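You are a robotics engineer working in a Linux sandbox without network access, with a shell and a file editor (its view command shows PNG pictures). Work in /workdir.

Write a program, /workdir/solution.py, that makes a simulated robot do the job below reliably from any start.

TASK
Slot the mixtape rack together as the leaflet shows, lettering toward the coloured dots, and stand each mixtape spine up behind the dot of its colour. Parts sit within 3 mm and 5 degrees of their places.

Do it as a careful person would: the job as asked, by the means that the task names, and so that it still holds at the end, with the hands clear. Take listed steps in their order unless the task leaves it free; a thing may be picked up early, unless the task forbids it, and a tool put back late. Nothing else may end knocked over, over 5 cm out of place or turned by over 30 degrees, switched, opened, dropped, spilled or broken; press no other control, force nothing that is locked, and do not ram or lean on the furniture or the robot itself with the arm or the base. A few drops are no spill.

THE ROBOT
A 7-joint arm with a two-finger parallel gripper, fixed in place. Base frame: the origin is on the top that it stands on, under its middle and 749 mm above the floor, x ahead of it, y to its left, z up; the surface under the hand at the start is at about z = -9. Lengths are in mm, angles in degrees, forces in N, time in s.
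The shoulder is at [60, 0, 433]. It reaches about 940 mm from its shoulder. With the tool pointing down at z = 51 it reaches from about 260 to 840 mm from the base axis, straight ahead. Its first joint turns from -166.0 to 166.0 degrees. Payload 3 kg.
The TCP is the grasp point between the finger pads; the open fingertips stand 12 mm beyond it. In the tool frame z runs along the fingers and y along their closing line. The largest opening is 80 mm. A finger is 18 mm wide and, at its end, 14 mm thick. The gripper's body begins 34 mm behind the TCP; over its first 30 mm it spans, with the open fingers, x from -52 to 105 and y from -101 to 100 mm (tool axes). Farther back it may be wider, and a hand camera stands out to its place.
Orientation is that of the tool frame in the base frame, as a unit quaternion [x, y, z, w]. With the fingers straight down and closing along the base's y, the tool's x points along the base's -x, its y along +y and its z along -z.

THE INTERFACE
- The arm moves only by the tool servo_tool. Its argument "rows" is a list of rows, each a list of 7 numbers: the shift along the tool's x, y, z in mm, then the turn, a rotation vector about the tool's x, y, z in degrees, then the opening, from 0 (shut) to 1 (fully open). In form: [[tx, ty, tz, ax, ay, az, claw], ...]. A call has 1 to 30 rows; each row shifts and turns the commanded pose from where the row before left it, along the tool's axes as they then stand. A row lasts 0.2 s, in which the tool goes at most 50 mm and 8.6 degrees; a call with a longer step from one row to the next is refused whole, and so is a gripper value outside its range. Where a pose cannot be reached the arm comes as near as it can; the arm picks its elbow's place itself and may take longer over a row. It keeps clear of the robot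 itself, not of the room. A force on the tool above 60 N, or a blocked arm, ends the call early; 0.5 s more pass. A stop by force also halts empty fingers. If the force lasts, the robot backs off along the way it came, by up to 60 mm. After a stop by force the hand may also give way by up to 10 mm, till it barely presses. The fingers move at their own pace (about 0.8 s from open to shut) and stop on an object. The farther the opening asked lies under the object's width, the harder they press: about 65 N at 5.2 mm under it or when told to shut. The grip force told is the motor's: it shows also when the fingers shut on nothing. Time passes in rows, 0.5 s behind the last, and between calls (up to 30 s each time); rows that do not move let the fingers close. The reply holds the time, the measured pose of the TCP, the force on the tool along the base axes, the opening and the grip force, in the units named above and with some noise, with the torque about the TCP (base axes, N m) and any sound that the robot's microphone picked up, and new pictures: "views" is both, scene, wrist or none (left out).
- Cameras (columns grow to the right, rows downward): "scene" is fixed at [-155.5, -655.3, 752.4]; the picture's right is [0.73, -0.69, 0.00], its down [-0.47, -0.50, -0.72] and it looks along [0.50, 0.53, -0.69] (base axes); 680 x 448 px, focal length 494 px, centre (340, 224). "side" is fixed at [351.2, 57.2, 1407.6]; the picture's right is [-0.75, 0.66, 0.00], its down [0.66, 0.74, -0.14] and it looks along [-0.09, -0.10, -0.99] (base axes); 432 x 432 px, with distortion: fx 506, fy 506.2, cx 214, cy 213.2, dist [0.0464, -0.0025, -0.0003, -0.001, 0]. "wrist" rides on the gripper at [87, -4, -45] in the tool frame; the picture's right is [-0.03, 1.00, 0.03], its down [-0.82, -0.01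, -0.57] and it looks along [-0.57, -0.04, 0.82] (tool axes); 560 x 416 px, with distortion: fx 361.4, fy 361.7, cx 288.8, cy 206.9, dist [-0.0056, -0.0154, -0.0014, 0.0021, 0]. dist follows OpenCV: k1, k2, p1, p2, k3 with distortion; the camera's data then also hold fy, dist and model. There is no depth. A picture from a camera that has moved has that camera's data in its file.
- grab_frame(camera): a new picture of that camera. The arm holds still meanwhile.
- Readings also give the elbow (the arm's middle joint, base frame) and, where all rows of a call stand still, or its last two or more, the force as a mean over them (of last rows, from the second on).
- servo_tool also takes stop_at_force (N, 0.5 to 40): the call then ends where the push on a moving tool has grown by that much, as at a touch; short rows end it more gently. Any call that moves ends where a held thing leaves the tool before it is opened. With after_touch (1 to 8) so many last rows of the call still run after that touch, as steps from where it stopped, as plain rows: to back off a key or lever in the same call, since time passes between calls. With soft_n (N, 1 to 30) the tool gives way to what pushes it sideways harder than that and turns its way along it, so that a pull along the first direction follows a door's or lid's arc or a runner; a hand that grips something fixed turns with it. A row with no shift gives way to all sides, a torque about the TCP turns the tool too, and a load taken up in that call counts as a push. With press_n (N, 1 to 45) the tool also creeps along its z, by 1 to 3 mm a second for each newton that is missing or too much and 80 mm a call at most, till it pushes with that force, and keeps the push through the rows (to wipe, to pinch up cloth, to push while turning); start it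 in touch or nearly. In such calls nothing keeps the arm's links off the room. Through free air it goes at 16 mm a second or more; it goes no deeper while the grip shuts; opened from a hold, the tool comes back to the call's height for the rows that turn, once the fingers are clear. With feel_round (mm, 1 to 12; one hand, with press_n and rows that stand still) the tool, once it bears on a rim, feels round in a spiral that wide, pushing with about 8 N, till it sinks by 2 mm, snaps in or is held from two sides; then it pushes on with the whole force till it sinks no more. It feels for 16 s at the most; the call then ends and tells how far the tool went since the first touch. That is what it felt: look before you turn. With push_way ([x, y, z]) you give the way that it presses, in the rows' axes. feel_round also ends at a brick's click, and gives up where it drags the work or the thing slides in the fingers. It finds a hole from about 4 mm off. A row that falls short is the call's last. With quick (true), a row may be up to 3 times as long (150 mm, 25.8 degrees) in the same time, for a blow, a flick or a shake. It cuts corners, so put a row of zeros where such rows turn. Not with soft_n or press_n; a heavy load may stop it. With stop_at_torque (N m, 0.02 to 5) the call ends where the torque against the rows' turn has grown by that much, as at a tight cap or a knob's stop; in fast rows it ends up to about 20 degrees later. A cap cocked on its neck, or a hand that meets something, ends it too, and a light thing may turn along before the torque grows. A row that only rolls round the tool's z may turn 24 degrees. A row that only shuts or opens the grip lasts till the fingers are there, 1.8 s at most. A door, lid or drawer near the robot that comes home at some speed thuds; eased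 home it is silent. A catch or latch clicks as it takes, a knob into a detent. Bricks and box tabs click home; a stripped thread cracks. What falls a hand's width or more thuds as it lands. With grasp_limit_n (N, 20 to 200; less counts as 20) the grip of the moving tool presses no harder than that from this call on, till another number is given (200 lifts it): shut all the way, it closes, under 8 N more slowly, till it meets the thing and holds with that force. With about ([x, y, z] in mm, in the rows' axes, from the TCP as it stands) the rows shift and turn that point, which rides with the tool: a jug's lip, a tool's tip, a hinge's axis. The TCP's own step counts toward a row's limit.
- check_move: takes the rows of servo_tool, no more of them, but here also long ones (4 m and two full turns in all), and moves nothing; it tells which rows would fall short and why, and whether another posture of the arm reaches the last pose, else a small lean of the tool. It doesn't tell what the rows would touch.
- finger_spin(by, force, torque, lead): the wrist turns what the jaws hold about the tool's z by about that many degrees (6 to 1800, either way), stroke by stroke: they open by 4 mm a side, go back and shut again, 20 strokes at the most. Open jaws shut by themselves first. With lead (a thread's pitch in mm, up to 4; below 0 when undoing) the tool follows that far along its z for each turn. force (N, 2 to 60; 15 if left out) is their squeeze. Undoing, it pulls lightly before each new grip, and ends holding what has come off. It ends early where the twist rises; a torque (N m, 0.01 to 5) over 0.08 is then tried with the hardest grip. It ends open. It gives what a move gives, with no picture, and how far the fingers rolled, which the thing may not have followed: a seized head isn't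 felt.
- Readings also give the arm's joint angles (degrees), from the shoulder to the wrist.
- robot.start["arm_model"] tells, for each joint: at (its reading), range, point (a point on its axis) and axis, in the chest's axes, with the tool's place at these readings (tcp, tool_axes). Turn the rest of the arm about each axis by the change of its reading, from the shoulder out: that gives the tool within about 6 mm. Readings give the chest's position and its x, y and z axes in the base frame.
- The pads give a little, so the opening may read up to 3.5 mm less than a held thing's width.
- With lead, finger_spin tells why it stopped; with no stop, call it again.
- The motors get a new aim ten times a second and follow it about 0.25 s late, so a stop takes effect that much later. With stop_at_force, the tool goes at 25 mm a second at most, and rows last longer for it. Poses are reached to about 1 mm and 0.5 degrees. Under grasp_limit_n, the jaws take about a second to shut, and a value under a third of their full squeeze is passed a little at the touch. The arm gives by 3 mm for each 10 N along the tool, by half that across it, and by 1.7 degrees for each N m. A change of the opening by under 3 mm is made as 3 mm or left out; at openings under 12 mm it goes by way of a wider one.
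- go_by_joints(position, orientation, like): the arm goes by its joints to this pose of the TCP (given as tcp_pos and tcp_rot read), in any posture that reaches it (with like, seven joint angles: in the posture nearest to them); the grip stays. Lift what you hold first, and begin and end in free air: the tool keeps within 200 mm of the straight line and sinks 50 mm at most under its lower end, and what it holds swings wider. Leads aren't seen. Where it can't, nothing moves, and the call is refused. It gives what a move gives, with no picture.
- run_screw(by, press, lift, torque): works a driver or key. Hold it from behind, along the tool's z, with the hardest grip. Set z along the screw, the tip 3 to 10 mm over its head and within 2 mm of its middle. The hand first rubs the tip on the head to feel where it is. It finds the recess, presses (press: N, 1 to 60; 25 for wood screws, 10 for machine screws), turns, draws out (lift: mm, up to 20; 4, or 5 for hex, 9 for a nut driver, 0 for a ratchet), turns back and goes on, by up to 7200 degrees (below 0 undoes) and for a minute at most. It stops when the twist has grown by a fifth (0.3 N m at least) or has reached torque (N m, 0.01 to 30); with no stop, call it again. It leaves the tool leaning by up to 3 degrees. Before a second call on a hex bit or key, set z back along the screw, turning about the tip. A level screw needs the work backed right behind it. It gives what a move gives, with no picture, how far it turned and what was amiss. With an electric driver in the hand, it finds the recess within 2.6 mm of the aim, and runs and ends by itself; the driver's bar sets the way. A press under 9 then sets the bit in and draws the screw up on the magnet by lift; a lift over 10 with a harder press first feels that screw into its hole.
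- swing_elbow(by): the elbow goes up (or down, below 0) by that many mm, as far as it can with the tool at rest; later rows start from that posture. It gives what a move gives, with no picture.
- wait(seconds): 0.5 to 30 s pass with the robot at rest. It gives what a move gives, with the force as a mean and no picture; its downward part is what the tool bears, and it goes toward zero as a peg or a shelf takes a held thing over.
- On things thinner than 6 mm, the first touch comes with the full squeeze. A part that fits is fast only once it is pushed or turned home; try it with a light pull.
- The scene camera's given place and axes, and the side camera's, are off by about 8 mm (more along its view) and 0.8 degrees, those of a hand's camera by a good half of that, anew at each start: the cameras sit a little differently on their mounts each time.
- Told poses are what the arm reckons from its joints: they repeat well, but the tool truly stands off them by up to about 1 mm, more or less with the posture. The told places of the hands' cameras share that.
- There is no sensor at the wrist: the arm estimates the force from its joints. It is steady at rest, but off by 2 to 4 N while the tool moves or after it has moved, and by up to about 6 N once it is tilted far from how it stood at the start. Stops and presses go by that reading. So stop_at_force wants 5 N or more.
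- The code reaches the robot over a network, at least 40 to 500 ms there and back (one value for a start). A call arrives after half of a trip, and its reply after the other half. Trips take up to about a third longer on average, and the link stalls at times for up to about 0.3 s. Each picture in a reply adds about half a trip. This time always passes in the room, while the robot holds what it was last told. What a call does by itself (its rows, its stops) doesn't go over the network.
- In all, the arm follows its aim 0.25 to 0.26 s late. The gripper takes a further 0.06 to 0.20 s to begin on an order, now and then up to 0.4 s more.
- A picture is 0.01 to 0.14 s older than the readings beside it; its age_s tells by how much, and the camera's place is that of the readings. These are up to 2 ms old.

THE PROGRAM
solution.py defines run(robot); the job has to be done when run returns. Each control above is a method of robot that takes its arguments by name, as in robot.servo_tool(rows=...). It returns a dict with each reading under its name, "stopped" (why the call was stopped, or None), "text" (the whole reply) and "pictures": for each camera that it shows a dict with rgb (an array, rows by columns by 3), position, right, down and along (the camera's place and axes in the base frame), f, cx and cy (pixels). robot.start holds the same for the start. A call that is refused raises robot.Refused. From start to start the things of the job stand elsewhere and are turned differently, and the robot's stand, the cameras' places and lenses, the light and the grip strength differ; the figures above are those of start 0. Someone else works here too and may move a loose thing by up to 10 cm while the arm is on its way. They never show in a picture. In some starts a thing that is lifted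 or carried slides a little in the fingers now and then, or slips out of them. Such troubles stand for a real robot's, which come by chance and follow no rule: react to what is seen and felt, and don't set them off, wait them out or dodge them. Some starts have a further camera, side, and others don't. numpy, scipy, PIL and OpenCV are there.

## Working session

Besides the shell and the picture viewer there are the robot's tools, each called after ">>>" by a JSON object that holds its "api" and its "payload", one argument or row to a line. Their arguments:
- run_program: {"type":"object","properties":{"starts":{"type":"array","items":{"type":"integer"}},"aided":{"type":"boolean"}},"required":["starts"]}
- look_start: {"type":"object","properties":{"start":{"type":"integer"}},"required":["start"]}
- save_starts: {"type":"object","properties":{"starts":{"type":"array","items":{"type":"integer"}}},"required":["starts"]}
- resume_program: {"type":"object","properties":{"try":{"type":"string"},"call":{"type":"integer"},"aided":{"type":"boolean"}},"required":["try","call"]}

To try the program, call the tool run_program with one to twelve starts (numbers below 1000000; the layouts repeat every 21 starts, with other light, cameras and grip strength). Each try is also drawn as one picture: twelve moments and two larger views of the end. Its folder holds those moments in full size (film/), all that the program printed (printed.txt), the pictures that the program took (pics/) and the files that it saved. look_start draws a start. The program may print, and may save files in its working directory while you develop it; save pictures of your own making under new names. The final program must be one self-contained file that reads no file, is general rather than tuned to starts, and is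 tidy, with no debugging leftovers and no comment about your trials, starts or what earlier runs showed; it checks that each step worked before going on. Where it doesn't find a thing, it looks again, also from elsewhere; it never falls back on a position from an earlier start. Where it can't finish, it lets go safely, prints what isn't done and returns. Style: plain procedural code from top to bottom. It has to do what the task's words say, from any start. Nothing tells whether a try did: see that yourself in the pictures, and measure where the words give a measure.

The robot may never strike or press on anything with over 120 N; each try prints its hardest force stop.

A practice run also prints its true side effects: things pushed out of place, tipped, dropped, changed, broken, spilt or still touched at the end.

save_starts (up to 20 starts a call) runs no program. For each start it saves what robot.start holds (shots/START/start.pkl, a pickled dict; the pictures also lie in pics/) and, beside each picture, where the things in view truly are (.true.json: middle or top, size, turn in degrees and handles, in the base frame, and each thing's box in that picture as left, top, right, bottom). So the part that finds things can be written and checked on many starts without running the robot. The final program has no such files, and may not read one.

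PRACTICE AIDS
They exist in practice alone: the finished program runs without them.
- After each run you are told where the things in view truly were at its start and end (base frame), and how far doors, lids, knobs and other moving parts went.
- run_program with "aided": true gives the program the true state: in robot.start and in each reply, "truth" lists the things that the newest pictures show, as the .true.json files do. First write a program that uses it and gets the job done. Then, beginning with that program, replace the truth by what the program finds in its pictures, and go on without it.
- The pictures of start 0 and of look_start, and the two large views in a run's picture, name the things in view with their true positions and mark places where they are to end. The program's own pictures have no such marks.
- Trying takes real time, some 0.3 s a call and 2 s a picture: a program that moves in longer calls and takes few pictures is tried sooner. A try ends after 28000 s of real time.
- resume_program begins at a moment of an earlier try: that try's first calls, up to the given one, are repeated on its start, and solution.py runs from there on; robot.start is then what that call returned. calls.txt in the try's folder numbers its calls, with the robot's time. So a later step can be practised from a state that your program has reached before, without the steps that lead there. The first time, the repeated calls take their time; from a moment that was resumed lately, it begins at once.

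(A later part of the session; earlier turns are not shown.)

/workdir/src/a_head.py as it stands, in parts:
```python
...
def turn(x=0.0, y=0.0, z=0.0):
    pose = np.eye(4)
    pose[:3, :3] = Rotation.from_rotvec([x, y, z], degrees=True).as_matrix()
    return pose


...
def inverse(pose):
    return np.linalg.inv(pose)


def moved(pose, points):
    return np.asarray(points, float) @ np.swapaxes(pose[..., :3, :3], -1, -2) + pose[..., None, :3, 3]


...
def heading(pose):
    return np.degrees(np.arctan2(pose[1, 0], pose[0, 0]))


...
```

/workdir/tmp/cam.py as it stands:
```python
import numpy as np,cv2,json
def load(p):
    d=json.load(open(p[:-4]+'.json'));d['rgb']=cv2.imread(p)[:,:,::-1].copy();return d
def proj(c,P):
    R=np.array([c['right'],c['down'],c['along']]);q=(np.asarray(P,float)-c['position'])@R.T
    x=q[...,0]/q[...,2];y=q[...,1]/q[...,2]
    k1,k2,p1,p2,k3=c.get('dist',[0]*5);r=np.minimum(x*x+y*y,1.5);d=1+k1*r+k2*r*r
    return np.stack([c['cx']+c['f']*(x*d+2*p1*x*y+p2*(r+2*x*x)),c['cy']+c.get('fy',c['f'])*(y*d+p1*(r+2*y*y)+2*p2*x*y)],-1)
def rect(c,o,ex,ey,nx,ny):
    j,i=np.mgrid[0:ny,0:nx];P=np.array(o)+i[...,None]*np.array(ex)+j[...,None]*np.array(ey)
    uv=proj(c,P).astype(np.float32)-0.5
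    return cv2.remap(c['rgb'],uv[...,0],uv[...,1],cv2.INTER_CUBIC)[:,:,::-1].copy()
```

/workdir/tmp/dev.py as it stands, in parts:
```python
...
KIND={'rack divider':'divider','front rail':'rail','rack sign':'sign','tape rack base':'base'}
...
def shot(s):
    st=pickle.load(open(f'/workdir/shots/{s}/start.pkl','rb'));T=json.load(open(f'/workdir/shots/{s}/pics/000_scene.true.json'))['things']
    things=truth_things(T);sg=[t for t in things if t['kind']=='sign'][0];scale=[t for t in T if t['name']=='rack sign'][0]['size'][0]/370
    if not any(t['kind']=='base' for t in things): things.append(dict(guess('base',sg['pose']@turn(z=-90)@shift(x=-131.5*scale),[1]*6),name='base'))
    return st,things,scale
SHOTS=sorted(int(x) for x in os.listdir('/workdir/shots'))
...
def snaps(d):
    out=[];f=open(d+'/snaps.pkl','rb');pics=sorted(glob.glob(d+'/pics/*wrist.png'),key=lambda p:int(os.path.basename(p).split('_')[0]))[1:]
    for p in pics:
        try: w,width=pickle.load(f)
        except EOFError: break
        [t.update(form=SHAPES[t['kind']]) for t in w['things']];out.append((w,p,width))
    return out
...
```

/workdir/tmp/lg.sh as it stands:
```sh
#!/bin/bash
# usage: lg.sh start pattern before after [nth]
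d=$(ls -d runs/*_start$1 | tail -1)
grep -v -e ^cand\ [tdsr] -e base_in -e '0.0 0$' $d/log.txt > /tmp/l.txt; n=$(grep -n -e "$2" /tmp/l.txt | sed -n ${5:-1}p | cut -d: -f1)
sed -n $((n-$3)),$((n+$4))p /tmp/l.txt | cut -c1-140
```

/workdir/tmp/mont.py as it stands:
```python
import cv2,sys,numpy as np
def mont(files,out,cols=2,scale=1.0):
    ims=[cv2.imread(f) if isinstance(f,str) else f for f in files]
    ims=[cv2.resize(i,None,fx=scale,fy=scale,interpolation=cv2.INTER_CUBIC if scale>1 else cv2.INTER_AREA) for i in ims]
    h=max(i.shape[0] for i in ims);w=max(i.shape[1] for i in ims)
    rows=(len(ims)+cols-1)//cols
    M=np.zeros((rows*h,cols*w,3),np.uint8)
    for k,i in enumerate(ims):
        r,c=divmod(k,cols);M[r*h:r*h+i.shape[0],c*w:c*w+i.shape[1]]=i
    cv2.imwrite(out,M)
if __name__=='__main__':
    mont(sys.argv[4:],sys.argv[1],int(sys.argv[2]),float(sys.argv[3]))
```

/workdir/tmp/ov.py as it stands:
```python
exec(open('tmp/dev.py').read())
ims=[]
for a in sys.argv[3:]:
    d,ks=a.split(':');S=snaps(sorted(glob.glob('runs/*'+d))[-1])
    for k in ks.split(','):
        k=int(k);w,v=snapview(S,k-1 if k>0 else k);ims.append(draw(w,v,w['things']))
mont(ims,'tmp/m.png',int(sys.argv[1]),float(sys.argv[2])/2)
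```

View /workdir/tmp/m.png

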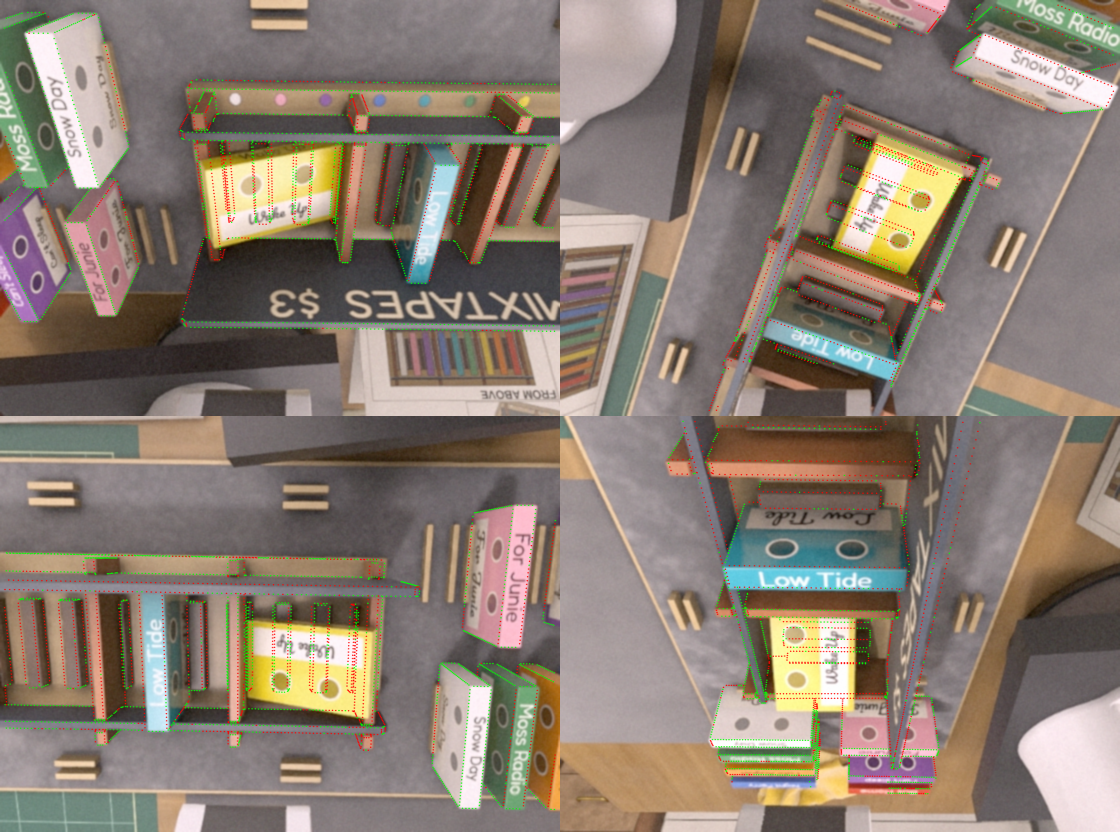

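```bash
cd /workdir && sed -n 206,218p runs/026_start46/log.txt | cut -c1-150; sed -n 1,48p runs/026_start46/log.txt | grep -v snap | cut -c1-150; cat tmp/dev.py
```

```text
  refit base  [-0.6 -1.7 -0.2 -0.0 -0.3 0.1] 0.81 1764
  refit tape  [0.9 0.6 0.2 0.3 -0.2 0.0] 0.94 146
  refit tape  [-0.1 0.3 -0.0 0.4 -0.2 0.1] 0.95 98
  refit tape  [-1.0 -1.2 0.0 -0.1 0.1 0.6] 0.94 43
  refit tape  [0.9 -0.6 0.5 0.1 -0.1 0.3] 0.87 106
  refit tape  [-0.9 -1.5 0.2 -0.1 0.1 0.0] 0.94 100
  refit tape  [-1.7 -2.2 0.0 0.0 0.0 -0.1] 1.0 9
  refit tape  [-0.3 -1.6 -0.1 -0.2 0.2 0.1] 0.93 45
  refit tape  [-2.3 -4.0 0.1 0.0 0.1 1.3] 0.83 6
cand tape 0.19 0.85 18 [401.9 136.8 0.4 -0.3 0.0 173.3]
UNKNOWN yellow mixtape [307.0, -90.0, 55.0] -97.0 90 [25.0, 84.0]
UNKNOWN blue mixtape [402.0, 151.0, 35.0] -7.0 0 [1.0, 70.0]
TROUBLE the mixtape for dot 3 no grip
base_in 0.81 0.9 426 [278.6 -200.0 14.5 0.4 -0.5 172.6]
base_in 0.83 0.96 396 [280.2 -199.8 14.9 0.5 -0.5 172.6]
base_in 0.83 0.89 452 [290.6 -204.6 13.1 -0.7 0.0 172.6]
  other posture [-80.6 2.2 11.1 140.9 32.3 32.3 93.0] [-99.7 2.5 30.2 141.0 31.0 32.0 94.0]
cand tape 0.5 0.93 136 [388.5 40.5 1.9 0.1 0.2 -6.9]
cand tape 0.5 0.93 171 [237.9 39.7 1.5 0.2 0.2 -7.4]
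cand sign 0.45 0.88 620 [153.6 -186.6 1.5 0.2 0.0 83.1]
cand rail 0.45 0.88 493 [414.8 -218.2 1.5 -0.3 -0.5 74.3]
cand divider 0.43 0.9 492 [256.3 -433.7 0.8 -0.3 -0.0 -6.9]
cand tape 0.42 0.93 113 [247.3 114.1 1.9 0.2 -0.3 173.2]
cand tape 0.39 0.94 93 [397.3 114.8 1.5 0.3 -0.0 173.0]
cand divider 0.39 0.89 253 [244.8 -528.6 0.9 0.0 0.0 -7.0]
cand tape 0.39 0.95 106 [251.0 76.3 1.8 0.1 0.3 -7.1]
cand tape 0.38 0.97 80 [393.0 77.3 1.4 -0.0 -0.1 173.1]
cand tape 0.37 0.88 110 [255.6 189.3 1.3 0.3 -0.2 173.0]
cand divider 0.37 0.9 262 [239.2 -575.4 0.7 -0.3 -1.1 173.1]
cand divider 0.37 0.91 323 [250.6 -480.9 0.8 0.0 0.1 173.0]
cand tape 0.36 0.9 104 [251.3 151.7 1.5 0.4 -0.3 173.0]
cand tape 0.36 0.93 84 [401.9 152.5 1.2 0.0 -0.2 173.0]
  felt [inf -1.0 -1.2]
level 1.931 touch -1.168
mount [-1.5 -0.3 5.0 -0.3 0.0 -0.5] 0.993 [284.1 -202.8 0.6 -0.1 -0.1 173.1] [0.6 0.4 1.1 0.2 0.1 0.0]
  refit base  [-0.1 -0.3 0.3 -0.1 0.0 0.0] 0.92 2309
  refit tape  [-0.2 0.6 0.0 0.0 0.0 0.0] 0.96 125
  refit tape  [-0.3 0.8 -0.0 0.1 0.1 0.0] 0.95 162
  refit sign  [0.4 -0.1 -0.0 -0.0 -0.0 -0.0] 0.88 621
  refit rail  [0.6 -0.0 0.0 -0.0 -0.1 0.0] 0.88 504
  refit divider  [0.3 0.5 0.0 0.1 0.0 -0.0] 0.9 493
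  refit tape  [0.1 -0.1 0.1 -0.0 -0.0 0.0] 0.98 96
  refit tape  [0.3 -0.0 -0.2 -0.1 -0.0 -0.0] 0.96 83
  refit divider  [0.5 0.1 0.2 0.0 -0.0 -0.0] 0.91 249
  refit tape  [-0.2 0.3 0.1 0.1 0.0 0.0] 0.96 103
  refit tape  [0.3 -0.1 -0.3 -0.0 -0.0 -0.0] 0.97 80
  refit tape  [0.5 -0.2 -0.3 -0.1 -0.1 0.0] 0.91 102
  refit divider  [-0.6 -0.0 0.1 -0.0 0.1 -0.0] 0.9 262
  refit divider  [-0.4 -0.5 0.1 -0.1 0.0 -0.0] 0.89 323
  refit tape  [0.3 -0.1 -0.2 -0.1 -0.0 0.0] 0.91 104
  refit tape  [0.4 -0.2 -0.5 -0.2 -0.0 0.0] 0.94 84
dots 0.42 (1, 2)
import sys,glob,json,pickle,os,time;sys.path.insert(0,'/workdir/tmp')
from cam import load
from mont import mont
for _f in sorted(glob.glob('/workdir/src/[a-y]_*.py')): exec(compile(open(_f).read(),_f,'exec'))
np.set_printoptions(suppress=True,precision=2,linewidth=170)
def draw(world,view,things,scale=2,others=()):
    im=cv2.resize(np.clip(255*(view['image']/255)**0.7,0,255).astype(np.uint8)[:,:,::-1],None,fx=scale,fy=scale,interpolation=cv2.INTER_CUBIC)
    for t in things:
        h=edge_hits(world,view,t,things+list(others),2)
        if not h: continue
        uv=(project(view,moved(placed(world,t,view),SHAPES[t['kind']]['points'][h['expected']]))+.5)*scale-.5
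        for p,g in zip(uv,h['confirmed']): cv2.circle(im,(int(p[0]*4),int(p[1]*4)),3,(0,255,0) if g else (0,0,255),-1,cv2.LINE_AA,2)
    return im
KIND={'rack divider':'divider','front rail':'rail','rack sign':'sign','tape rack base':'base'}
def truth_things(T):
    out=[]
    for t in T:
        k=KIND.get(t['name'],'tape' if t['name'].endswith('mixtape') else None)
        if k: out.append(dict(guess(k,shift(*t['centre'][:2],t['foot_top_z'][0])@turn(z=t['yaw']+(90 if k=='base' else 0)),[1,1,1,.2 if k=='base' else 2,.2,1]),name=t['name']))
    return out
def shot(s):
    st=pickle.load(open(f'/workdir/shots/{s}/start.pkl','rb'));T=json.load(open(f'/workdir/shots/{s}/pics/000_scene.true.json'))['things']
    things=truth_things(T);sg=[t for t in things if t['kind']=='sign'][0];scale=[t for t in T if t['name']=='rack sign'][0]['size'][0]/370
    if not any(t['kind']=='base' for t in things): things.append(dict(guess('base',sg['pose']@turn(z=-90)@shift(x=-131.5*scale),[1]*6),name='base'))
    return st,things,scale
SHOTS=sorted(int(x) for x in os.listdir('/workdir/shots'))
def log(*a):
    if os.environ.get('V'): print(*a)
def replay(d):
    D=pickle.load(open(d+'/survey.pkl','rb'));views=D['views']
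    for v in views: v['image']=v['image'].astype(np.float32);v['slack']=np.eye(4)
    world=dict(told_mount=D['told_mount'],mount=D['told_mount'],scale=.97,things=[])
    queue=views if D.get('ordered') else [views[0],views[-2],views[-1]]+views[1:-2]
    queue=list(queue)
    def nxt(*a):
        if not queue: return None
        v=queue.pop(0);v['camera']=v['tool']@world['mount'];return v
    def fb(r,w):
        v=nxt();return base_in(w,v,D['kit'][:3,3]),v
    globals().update(look=nxt,find_base=fb)
    return world,survey(None,world),D
def snaps(d):
    out=[];f=open(d+'/snaps.pkl','rb');pics=sorted(glob.glob(d+'/pics/*wrist.png'),key=lambda p:int(os.path.basename(p).split('_')[0]))[1:]
    for p in pics:
        try: w,width=pickle.load(f)
        except EOFError: break
        [t.update(form=SHAPES[t['kind']]) for t in w['things']];out.append((w,p,width))
    return out
def snapview(S,k):
    w,p,width=S[k];return w,wrist_view(w,load(p),width)
```

```bash
cd /workdir && sed -n 450,552p runs/026_start62/log.txt | grep -v -e '^cand [tdsr]' -e '0.0 0$' | grep -v 'refit tape  \[.*\] [01]\.[0-9]* [0-9][0-9]$' | cut -c1-130 | awk '/^cand fallen/{n++; if(n>2) next} !/^cand fallen/{n=0} {print}'
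```

```text
FINAL [0.5 0.2 0.3 0.8 0.4 0.7 0.5 0.4 1.0 0.5 1.0 0.7 0.7 0.4]
 snap 102 t 1336.0
 snap 103 t 1341.9
 snap 104 t 1347.3
 snap 105 t 1349.1
  refit tape  [-0.1 -0.7 2.5 0.3 0.1 0.4] 0.92 106
  dragged [91.1 92.7 -0.0] [87.9 91.0 -16.3] None [-5.4, -6.1, 6.9]
 snap 106 t 1384.9
 snap 107 t 1388.9
 snap 108 t 1391.9
 snap 109 t 1396.6
  refit tape  [-1.3 -2.3 0.4 -2.1 2.5 0.9] 0.5 138
TROUBLE the mixtape for dot 7 it is not where it was [403.1 -8.3 166.7 -168.1 59.6 6.6]
 snap 110 t 1404.2
 snap 111 t 1412.0
 snap 112 t 1415.7
 snap 113 t 1419.3
  refit base  [-0.2 -0.2 0.5 0.2 0.1 -0.1] 0.92 882
cand fallen tape 0.99 111 [289.9 -13.0 18.8] 89.976
cand fallen tape 0.99 111 [290.0 -12.9 18.9] 90.001
 snap 114 t 1429.2
 snap 115 t 1437.7
 snap 116 t 1441.1
 snap 117 t 1449.7
  refit tape  [0.1 -0.8 -0.0 0.0 -0.0 0.3] 0.93 150
  dragged [-1.1 130.0 -0.2] [-0.4 129.2 -24.5] None [-0.4, -6.1, 6.5]
 snap 118 t 1483.0
 snap 119 t 1487.0
 snap 120 t 1492.0
 snap 121 t 1498.9
  refit tape  [-1.5 1.2 3.2 -2.1 1.4 3.2] 0.46 146
TROUBLE the mixtape for dot 7 it is not where it was [366.7 28.0 133.9 -162.1 57.2 24.3]
 snap 122 t 1507.9
 snap 123 t 1515.3
 snap 124 t 1518.8
 snap 125 t 1521.9
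  refit base  [0.0 -0.7 0.4 0.0 0.0 -0.1] 0.91 714
cand fallen tape 0.99 126 [291.2 -10.2 22.4] 89.902
cand fallen tape 0.99 125 [291.2 -10.2 22.4] 89.9
 snap 126 t 1531.7
 snap 127 t 1537.7
 snap 128 t 1540.7
 snap 129 t 1545.1
  refit tape  [-0.0 0.0 -0.5 0.1 -0.1 0.4] 0.96 135
stand up 90.002 to [-0.0 -297.8 52.3 69.3 69.3 -69.3]
take tape [-36.4 -7.3 33.6 15.7 119.3 119.3] 12.0 132 8 18.1
 snap 130 t 1554.3
  width 67.9 67.2 [2.0, 0.8, 1.8]
  lifted [0.6, -0.4, -2.5] 67.9 None
 snap 131 t 1583.5
  refit tape held [-4.5 5.4 0.0 -0.1 0.0 0.2] 0.51 19
  true [-1.0 -0.6 -0.0] 90 38.758
  set down [-0.2 0.4 0.1 0.1 0.1 0.1] -0.234 STOP [-0.4, -0.1, 5.2]
 snap 132 t 1612.8
 snap 133 t 1619.4
 snap 134 t 1623.3
 snap 135 t 1628.7
  refit tape  [0.3 -6.6 0.4 -11.3 -0.1 0.2] 0.71 143
TROUBLE the mixtape for dot 7 it is not where it was [379.1 -8.6 195.5 -161.7 57.3 24.3]
 snap 136 t 1635.2
 snap 137 t 1642.8
 snap 138 t 1646.2
```

```bash
cd /workdir && sed -n 459,472p runs/026_start61/log.txt | cut -c1-140; cat tmp/plan2.py; n=$(sed -n 459,470p runs/026_start61/log.txt | grep snap | awk '{print $2}' | tr '\n' ',' | sed 's/,$//'); python3 tmp/ov.py 3 0.8 start61:$n
```

```text
FINAL [0.4 0.9 0.2 0.8 0.4 0.7 0.5 0.2 0.9 0.5 0.4 0.2 0.2 1.1]
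 snap 104 t 1136.8
 snap 105 t 1140.5
 snap 106 t 1148.2
 snap 107 t 1151.8
  refit tape  [1.0 -0.8 -0.4 -0.1 0.0 -0.1] 0.93 138
stand up 88.663 to [0.0 -366.0 52.4 -69.3 -69.3 -69.3]
take tape [42.0 -13.1 33.7 -90.0 0.0 0.0] -12.0 67 8 33.5
 snap 108 t 1157.0
  refit tape  [-0.0 0.1 0.0 -0.3 -0.0 0.1] 1.0 27
  width 30.5 67.4 [3.3, -2.1, 12.4]
TROUBLE the mixtape for dot 6 the fingers don't hold it [536.1 -266.8 27.4 10.4 -171.9 -17.5]
 snap 109 t 1186.6
 snap 110 t 1189.5
import sys;A=sys.argv[1:];sys.argv=sys.argv[:1]
exec(open('tmp/plan.py').read())
def recover(w,part,job):
    out=[]
    for _ in range(8):
        t0=time.time()
        move=move_to_seat(w,part,job)
        if move: out.append(sim_move(w,part,move,seats(w,job)[move['goal']])+' SEAT');break
        places=standing_places(w,part)
        move=best_move(w,part,all_grips(w,part),places,[]) if places else None
        if not move and (st:=freeing_stroke(w,part,[])) is not None:
            out.append('DRAG%s'%(st@w['kit'][:3,:2]).round());part['pose']=shift(*st)@part['pose'];continue
        if not move and kind=='tape' and 'DEFER' not in out:
            out.append('DEFER');free=[b for b in BAYS if b!=job['at'][1] and not any(t.get('job') and t['job']['at'][1]==b for t in parts_of(w,'tape'))]
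            for t,b in zip([t for t in parts_of(w,'tape') if t is not part and not t.get('job')],free): t.update(job=job,pose=seats(w,dict(job,at=(0,b)))[0])
            continue
        if not move: out.append('NOGRIP(%d places, %.0fs)'%(len(places),time.time()-t0));break
        pl=places[move['goal']][1];sl=180-tilt(move['from']@move['hold'])
        out.append('[%.0fs span%.0f slant%.0f '%(time.time()-t0,move['span'],sl)+sim_move(w,part,move,pl)+' tilt%.0f at %s]'%(tilt(pl),(inverse(w['kit'])@pl)[:2,3].round()))
    return ' '.join(out)
kind='tape'
if A[0]=='real':
    for w,views in pickle.load(open('tmp/fallen.pkl','rb')):
        w['bad spots']=[];t=w['things'][-1];job=[j for j in mkjobs()[6:] if not any(t.get('job') and t['job']['at']==j['at'] for t in parts_of(w,'tape'))][0]
        print(recover(w,t,job),flush=True)
else:
  kind=A[0]
  for s in map(int,A[1:]):
    w=full_shot(s);jobs=mkjobs();rng=np.random.default_rng(int(os.environ.get('SEED',0))+s)
    for t,b in zip(parts_of(w,'tape'),rng.permutation(9)): t['bay']=BAYS[b]
    n=rng.integers(6,15) if kind=='tape' else rng.integers(4)
    for job in jobs[:n]:
        p=part_for(w,job)
        if p: p.update(job=job,pose=seats(w,job)[0])
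    job=jobs[n];part=part_for(w,job)
    if not part: continue
    L,T,H=size_of(w,kind);home=(inverse(w['kit'])@part['pose'])[:2,3]
    while True:
        x,y=home+rng.normal(0,70,2);z=0 if abs(x)<165 and abs(y)<412 else -9
        part['pose']=w['kit']@shift(x,y,z+T/2)@turn(z=rng.uniform(0,360))@turn(x=90)@shift(z=-H/2)
        if box_gap([np.eye(4)],[bounds(w,part)],tray_boxes(w))[0]<0: part['pose']=raised(part['pose'],10)
        if box_gap([np.eye(4)],[bounds(w,part)],obstacles(dict(w,floor=-99),part))[0]>0: break
    print(s,n,round(x),round(y),part['pose'][:2,3].round(),recover(w,part,job),flush=True)
```

View /workdir/tmp/m.png

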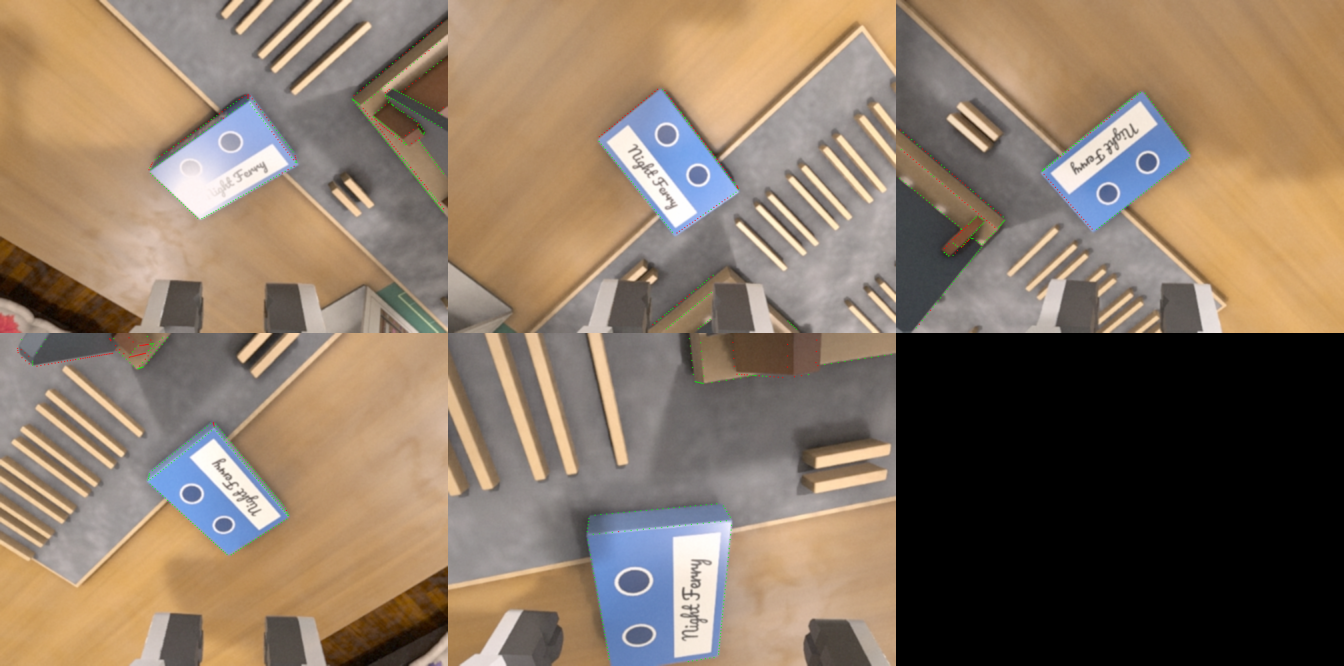

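```bash
cd /workdir && cat > tmp/leaf.py <<'E'
exec(open('tmp/dev.py').read())
for s in SHOTS:
    st,things,scale=shot(s);T=json.load(open(f'/workdir/shots/{s}/pics/000_scene.true.json'))['things']
    b=[t for t in things if t['kind']=='base'][0]['pose'];sg=[t for t in things if t['kind']=='sign'][0]['pose']
    if (inverse(b)@sg)[0,3]<0: b=b@turn(z=180)
    o=[]
    for t in T:
        if t['name'] in KIND or t['name'].endswith('mixtape') or 'centre' not in t: continue
        p=moved(inverse(b),[t['centre']])[0]
        if 120<p[0]<450 and abs(p[1])<650 and p[2]>-30: o.append('%s %s %s %d'%(t['name'][:14],p.round().astype(int),np.round(t.get('size',[0])).astype(int),(t.get('yaw',0)-heading(b)+90)%180-90))
    print(s,round(scale,2),'; '.join(o))
E
python3 tmp/leaf.py | cut -c1-220
```

```text
0 0.94 mixtape rack l [285 182 128] [434 199 274] -87
1 0.96 mixtape rack l [271 178 117] [403 185 254] -88
2 0.98 
3 0.98 
4 0.99 
6 0.97 mixtape rack l [281 200 131] [446 204 282] 90
7 0.95 
8 0.96 
9 1.0 
10 0.98 
11 0.97 
12 0.94 
13 0.94 mixtape rack l [282  78 129] [440 202 278] -88
14 0.98 mixtape rack l [294 127 127] [434 199 274] -90
15 0.99 
17 0.95 
18 0.95 mixtape rack l [281 117 124] [420 193 265] -87
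19 0.96 
20 0.96 
21 0.94 mixtape rack l [285 182 128] [434 199 274] -87
26 0.99 
```

```bash
cd /workdir && cat > tmp/leaf.py <<'E'
exec(open('tmp/dev.py').read())
seen=set()
for d in sorted(glob.glob('runs/02[0-6]_start*')):
    try: S=snaps(d)
    except Exception as e: continue
    n=int(d.split('start')[1])
    if n in seen: continue
    ws=[w for w,_,_ in S if 'dots' in w]
    if not ws: continue
    seen.add(n)
    b=ws[0]['kit'];o={}
    for w,_,_ in S[:40]:
      for t in w['truth']:
        if t['name'] in KIND or t['name'].endswith('mixtape') or 'centre' not in t: continue
        p=moved(inverse(b),[t['centre']])[0]
        if 120<p[0]<450 and abs(p[1])<650 and p[2]>-30: o[t['name']]='%s %s %s %d'%(t['name'][:14],p.round().astype(int),np.round(t.get('size',[0])).astype(int),(t.get('yaw',0)-heading(b)+90)%180-90)
    print(n%21,round(ws[0]['scale'],2),'; '.join(o.values()))
E
python3 tmp/leaf.py | sort -n | cut -c1-200 | awk '{if($1!=p)print; p=$1}'
```

```text
1 0.95 mixtape rack l [274 177 117] [403 185 254] -88
2 0.98 mixtape rack l [287 223 113] [388 178 245] 87
3 0.98 mixtape rack l [287 101 116] [401 184 253] -88
4 0.99 mixtape rack l [289 193 123] [421 193 266] -88
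5 0.99 mixtape rack l [297 176 120] [413 189 261] -89
6 0.97 mixtape rack l [283 199 130] [446 204 282] 89
7 0.95 mixtape rack l [286 238 121] [416 191 263] -88
8 0.96 mixtape rack l [299 199 121] [416 191 262] -89
9 1.0 mixtape rack l [285 181 128] [439 201 277] 89
10 0.98 mixtape rack l [287 126 112] [390 179 246] 89
11 0.97 mixtape rack l [279 191 114] [393 180 248] 87
12 0.93 mixtape rack l [287  86 120] [410 188 259] -89
13 0.94 mixtape rack l [283  77 129] [440 202 278] -88
14 0.98 mixtape rack l [295 126 126] [434 199 274] 89
15 0.99 mixtape rack l [287 167 122] [420 193 265] -88
17 0.95 mixtape rack l [275  65 126] [429 197 271] -89
18 0.95 mixtape rack l [280 118 122] [420 193 265] -86
19 0.96 mixtape rack l [280 222 120] [410 188 259] 89
20 0.96 mixtape rack l [281 254 118] [402 184 254] 88
```

```bash
cd /workdir && grep -n -e '!!' -e TROUBLE -e UNKNOWN -e DROP -e 'stand up' -e felt -A0 runs/026_start51/log.txt | grep -v '^--' | cut -c1-150 | head -24; tmp/lg.sh 51 'stand up' 2 6; grep -h felt runs/02[46]_*/log.txt | awk '{print NF-1}' | sort | uniq -c;  grep -h -B2 'passed its limit' runs/02[46]_*/log.txt | cut -c1-110
```

```text
31:  felt [inf -11.7 -11.6]
177:  felt [inf -0.9 -0.7]
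183:  felt [inf -1.2 -0.9]
189:  !! 490.3 {'stopped in row 16': 'the force on the tool passed its limit at 62 N (the readings are from after the stop); the commanded pose is now
190:  felt [inf -1.1 -0.9]
196:  !! 528.2 {'stopped in row 18': 'the force on the tool passed its limit at 66 N (the readings are from after the stop); the commanded pose is now
197:  felt [inf -0.8 -0.8]
225:  felt [inf -2.7 -2.7]
236:DROP tape [-55.0 -178.2 153.1 5.2 -0.4 168.9]
237:  !! 702.0 {'heard': 'thud'} [334.5, -369.2, 222.8]
238:TROUBLE the mixtape for dot 2 the fingers don't hold it [334.5 -369.2 222.8 -1.9 173.6 0.2]
294:stand up 55.847 to [-99.6 -0.0 0.0 0.0 0.0 -90.0]
299:TROUBLE the mixtape for dot 2 the fingers don't hold it [255.6 -452.1 55.6 -142.8 -2.5 -33.9]
320:stand up 56.307 to [-99.6 -0.0 0.0 0.0 0.0 -90.0]
325:TROUBLE the mixtape for dot 2 the fingers don't hold it [254.9 -453.6 55.0 -142.0 -2.3 -33.9]
346:stand up 56.813 to [-99.6 -0.0 0.0 0.0 0.0 -90.0]
351:TROUBLE the mixtape for dot 2 the fingers don't hold it [255.4 -452.3 55.1 -141.6 -2.9 -33.2]
371:stand up 56.41 to [-99.6 -0.0 0.0 0.0 0.0 -90.0]
376:TROUBLE the mixtape for dot 2 the fingers don't hold it [255.3 -452.3 54.7 -141.7 -2.4 -33.7]
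396:stand up 56.762 to [-99.6 -0.0 0.0 0.0 0.0 -90.0]
401:TROUBLE the mixtape for dot 2 the fingers don't hold it [255.6 -453.3 54.3 -141.7 -2.3 -33.4]
439:stand up 0.912 to [-0.0 -288.9 0.0 0.0 0.0 -90.0]
444:TROUBLE the mixtape for dot 4 the fingers don't hold it [297.7 -501.4 80.4 -148.2 -7.9 -36.1]
464:TROUBLE the mixtape for dot 4 no grip
 snap 64 t 752.1
  refit tape  [-0.2 0.0 0.0 -0.0 0.1 0.2] 0.93 141
stand up 55.847 to [-99.6 -0.0 0.0 0.0 0.0 -90.0]
take tape [37.5 0.0 67.6 -0.0 -150.0 -0.0] 25.0 60 8 17.2
 snap 65 t 760.2
  refit tape  [0.2 0.1 -0.3 0.1 0.1 0.1] 0.92 26
  width 21.4 16.8 [0.9, 1.2, 12.2]
TROUBLE the mixtape for dot 2 the fingers don't hold it [255.6 -452.1 55.6 -142.8 -2.5 -33.9]
 snap 66 t 788.2
     37 3
cand divider 0.36 0.88 267 [274.5 207.9 8.9 -0.2 0.1 5.3]
cand divider 0.35 0.93 235 [272.4 161.5 8.7 -0.1 0.9 -174.7]
  !! 52.7 {'stopped in row 5': 'the force on the tool passed its limit at 60 N (the readings are from after th
--
cand tape 0.36 0.95 93 [333.8 -489.7 1.5 -0.0 0.3 173.9]
cand tape 0.32 0.92 81 [194.1 -456.3 1.6 -0.1 0.1 174.0]
  !! 57.7 {'stopped in row 5': 'the force on the tool passed its limit at 60 N (the readings are from after th
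--
  refit rail  [-0.9 0.1 1.6 -0.1 0.0 -0.0] 0.98 113
  misfit [-0.9 0.2 1.7 -0.9 -0.0 1.6]
  !! 490.3 {'stopped in row 16': 'the force on the tool passed its limit at 62 N (the readings are from after 
--
  refit rail  [-1.2 0.1 1.4 -0.1 -0.2 -0.0] 0.97 113
  misfit [-1.2 0.2 0.6 -1.2 0.0 2.1]
  !! 528.2 {'stopped in row 18': 'the force on the tool passed its limit at 66 N (the readings are from after 
--
  true [0.3 -0.1 0.4] 0 0.688
  end [0.3 0.2 -6.9 0.1 -0.0 -0.0] STOP [0.1, 0.8, 0.4]
  !! 734.1 {'stopped in row 25': 'the force on the tool passed its limit at 67 N (the readings are from after 
  pressed sway [-0.6 0.2 -0.2 -0.0 -0.4 0.8] stopped in row 25: the force on the tool passed its limit at 67 N
--
cand tape 0.37 0.98 107 [198.0 -420.3 2.8 0.1 0.1 -6.1]
cand tape 0.35 0.94 81 [194.2 -456.3 2.5 -0.1 0.0 -6.2]
  !! 57.7 {'stopped in row 8': 'the force on the tool passed its limit at 60 N (the readings are from after th
```

```bash
cd /workdir && python3 tmp/ov.py 3 0.8 start62:102,103,107,115,119,127
```

```text
(no output)
```

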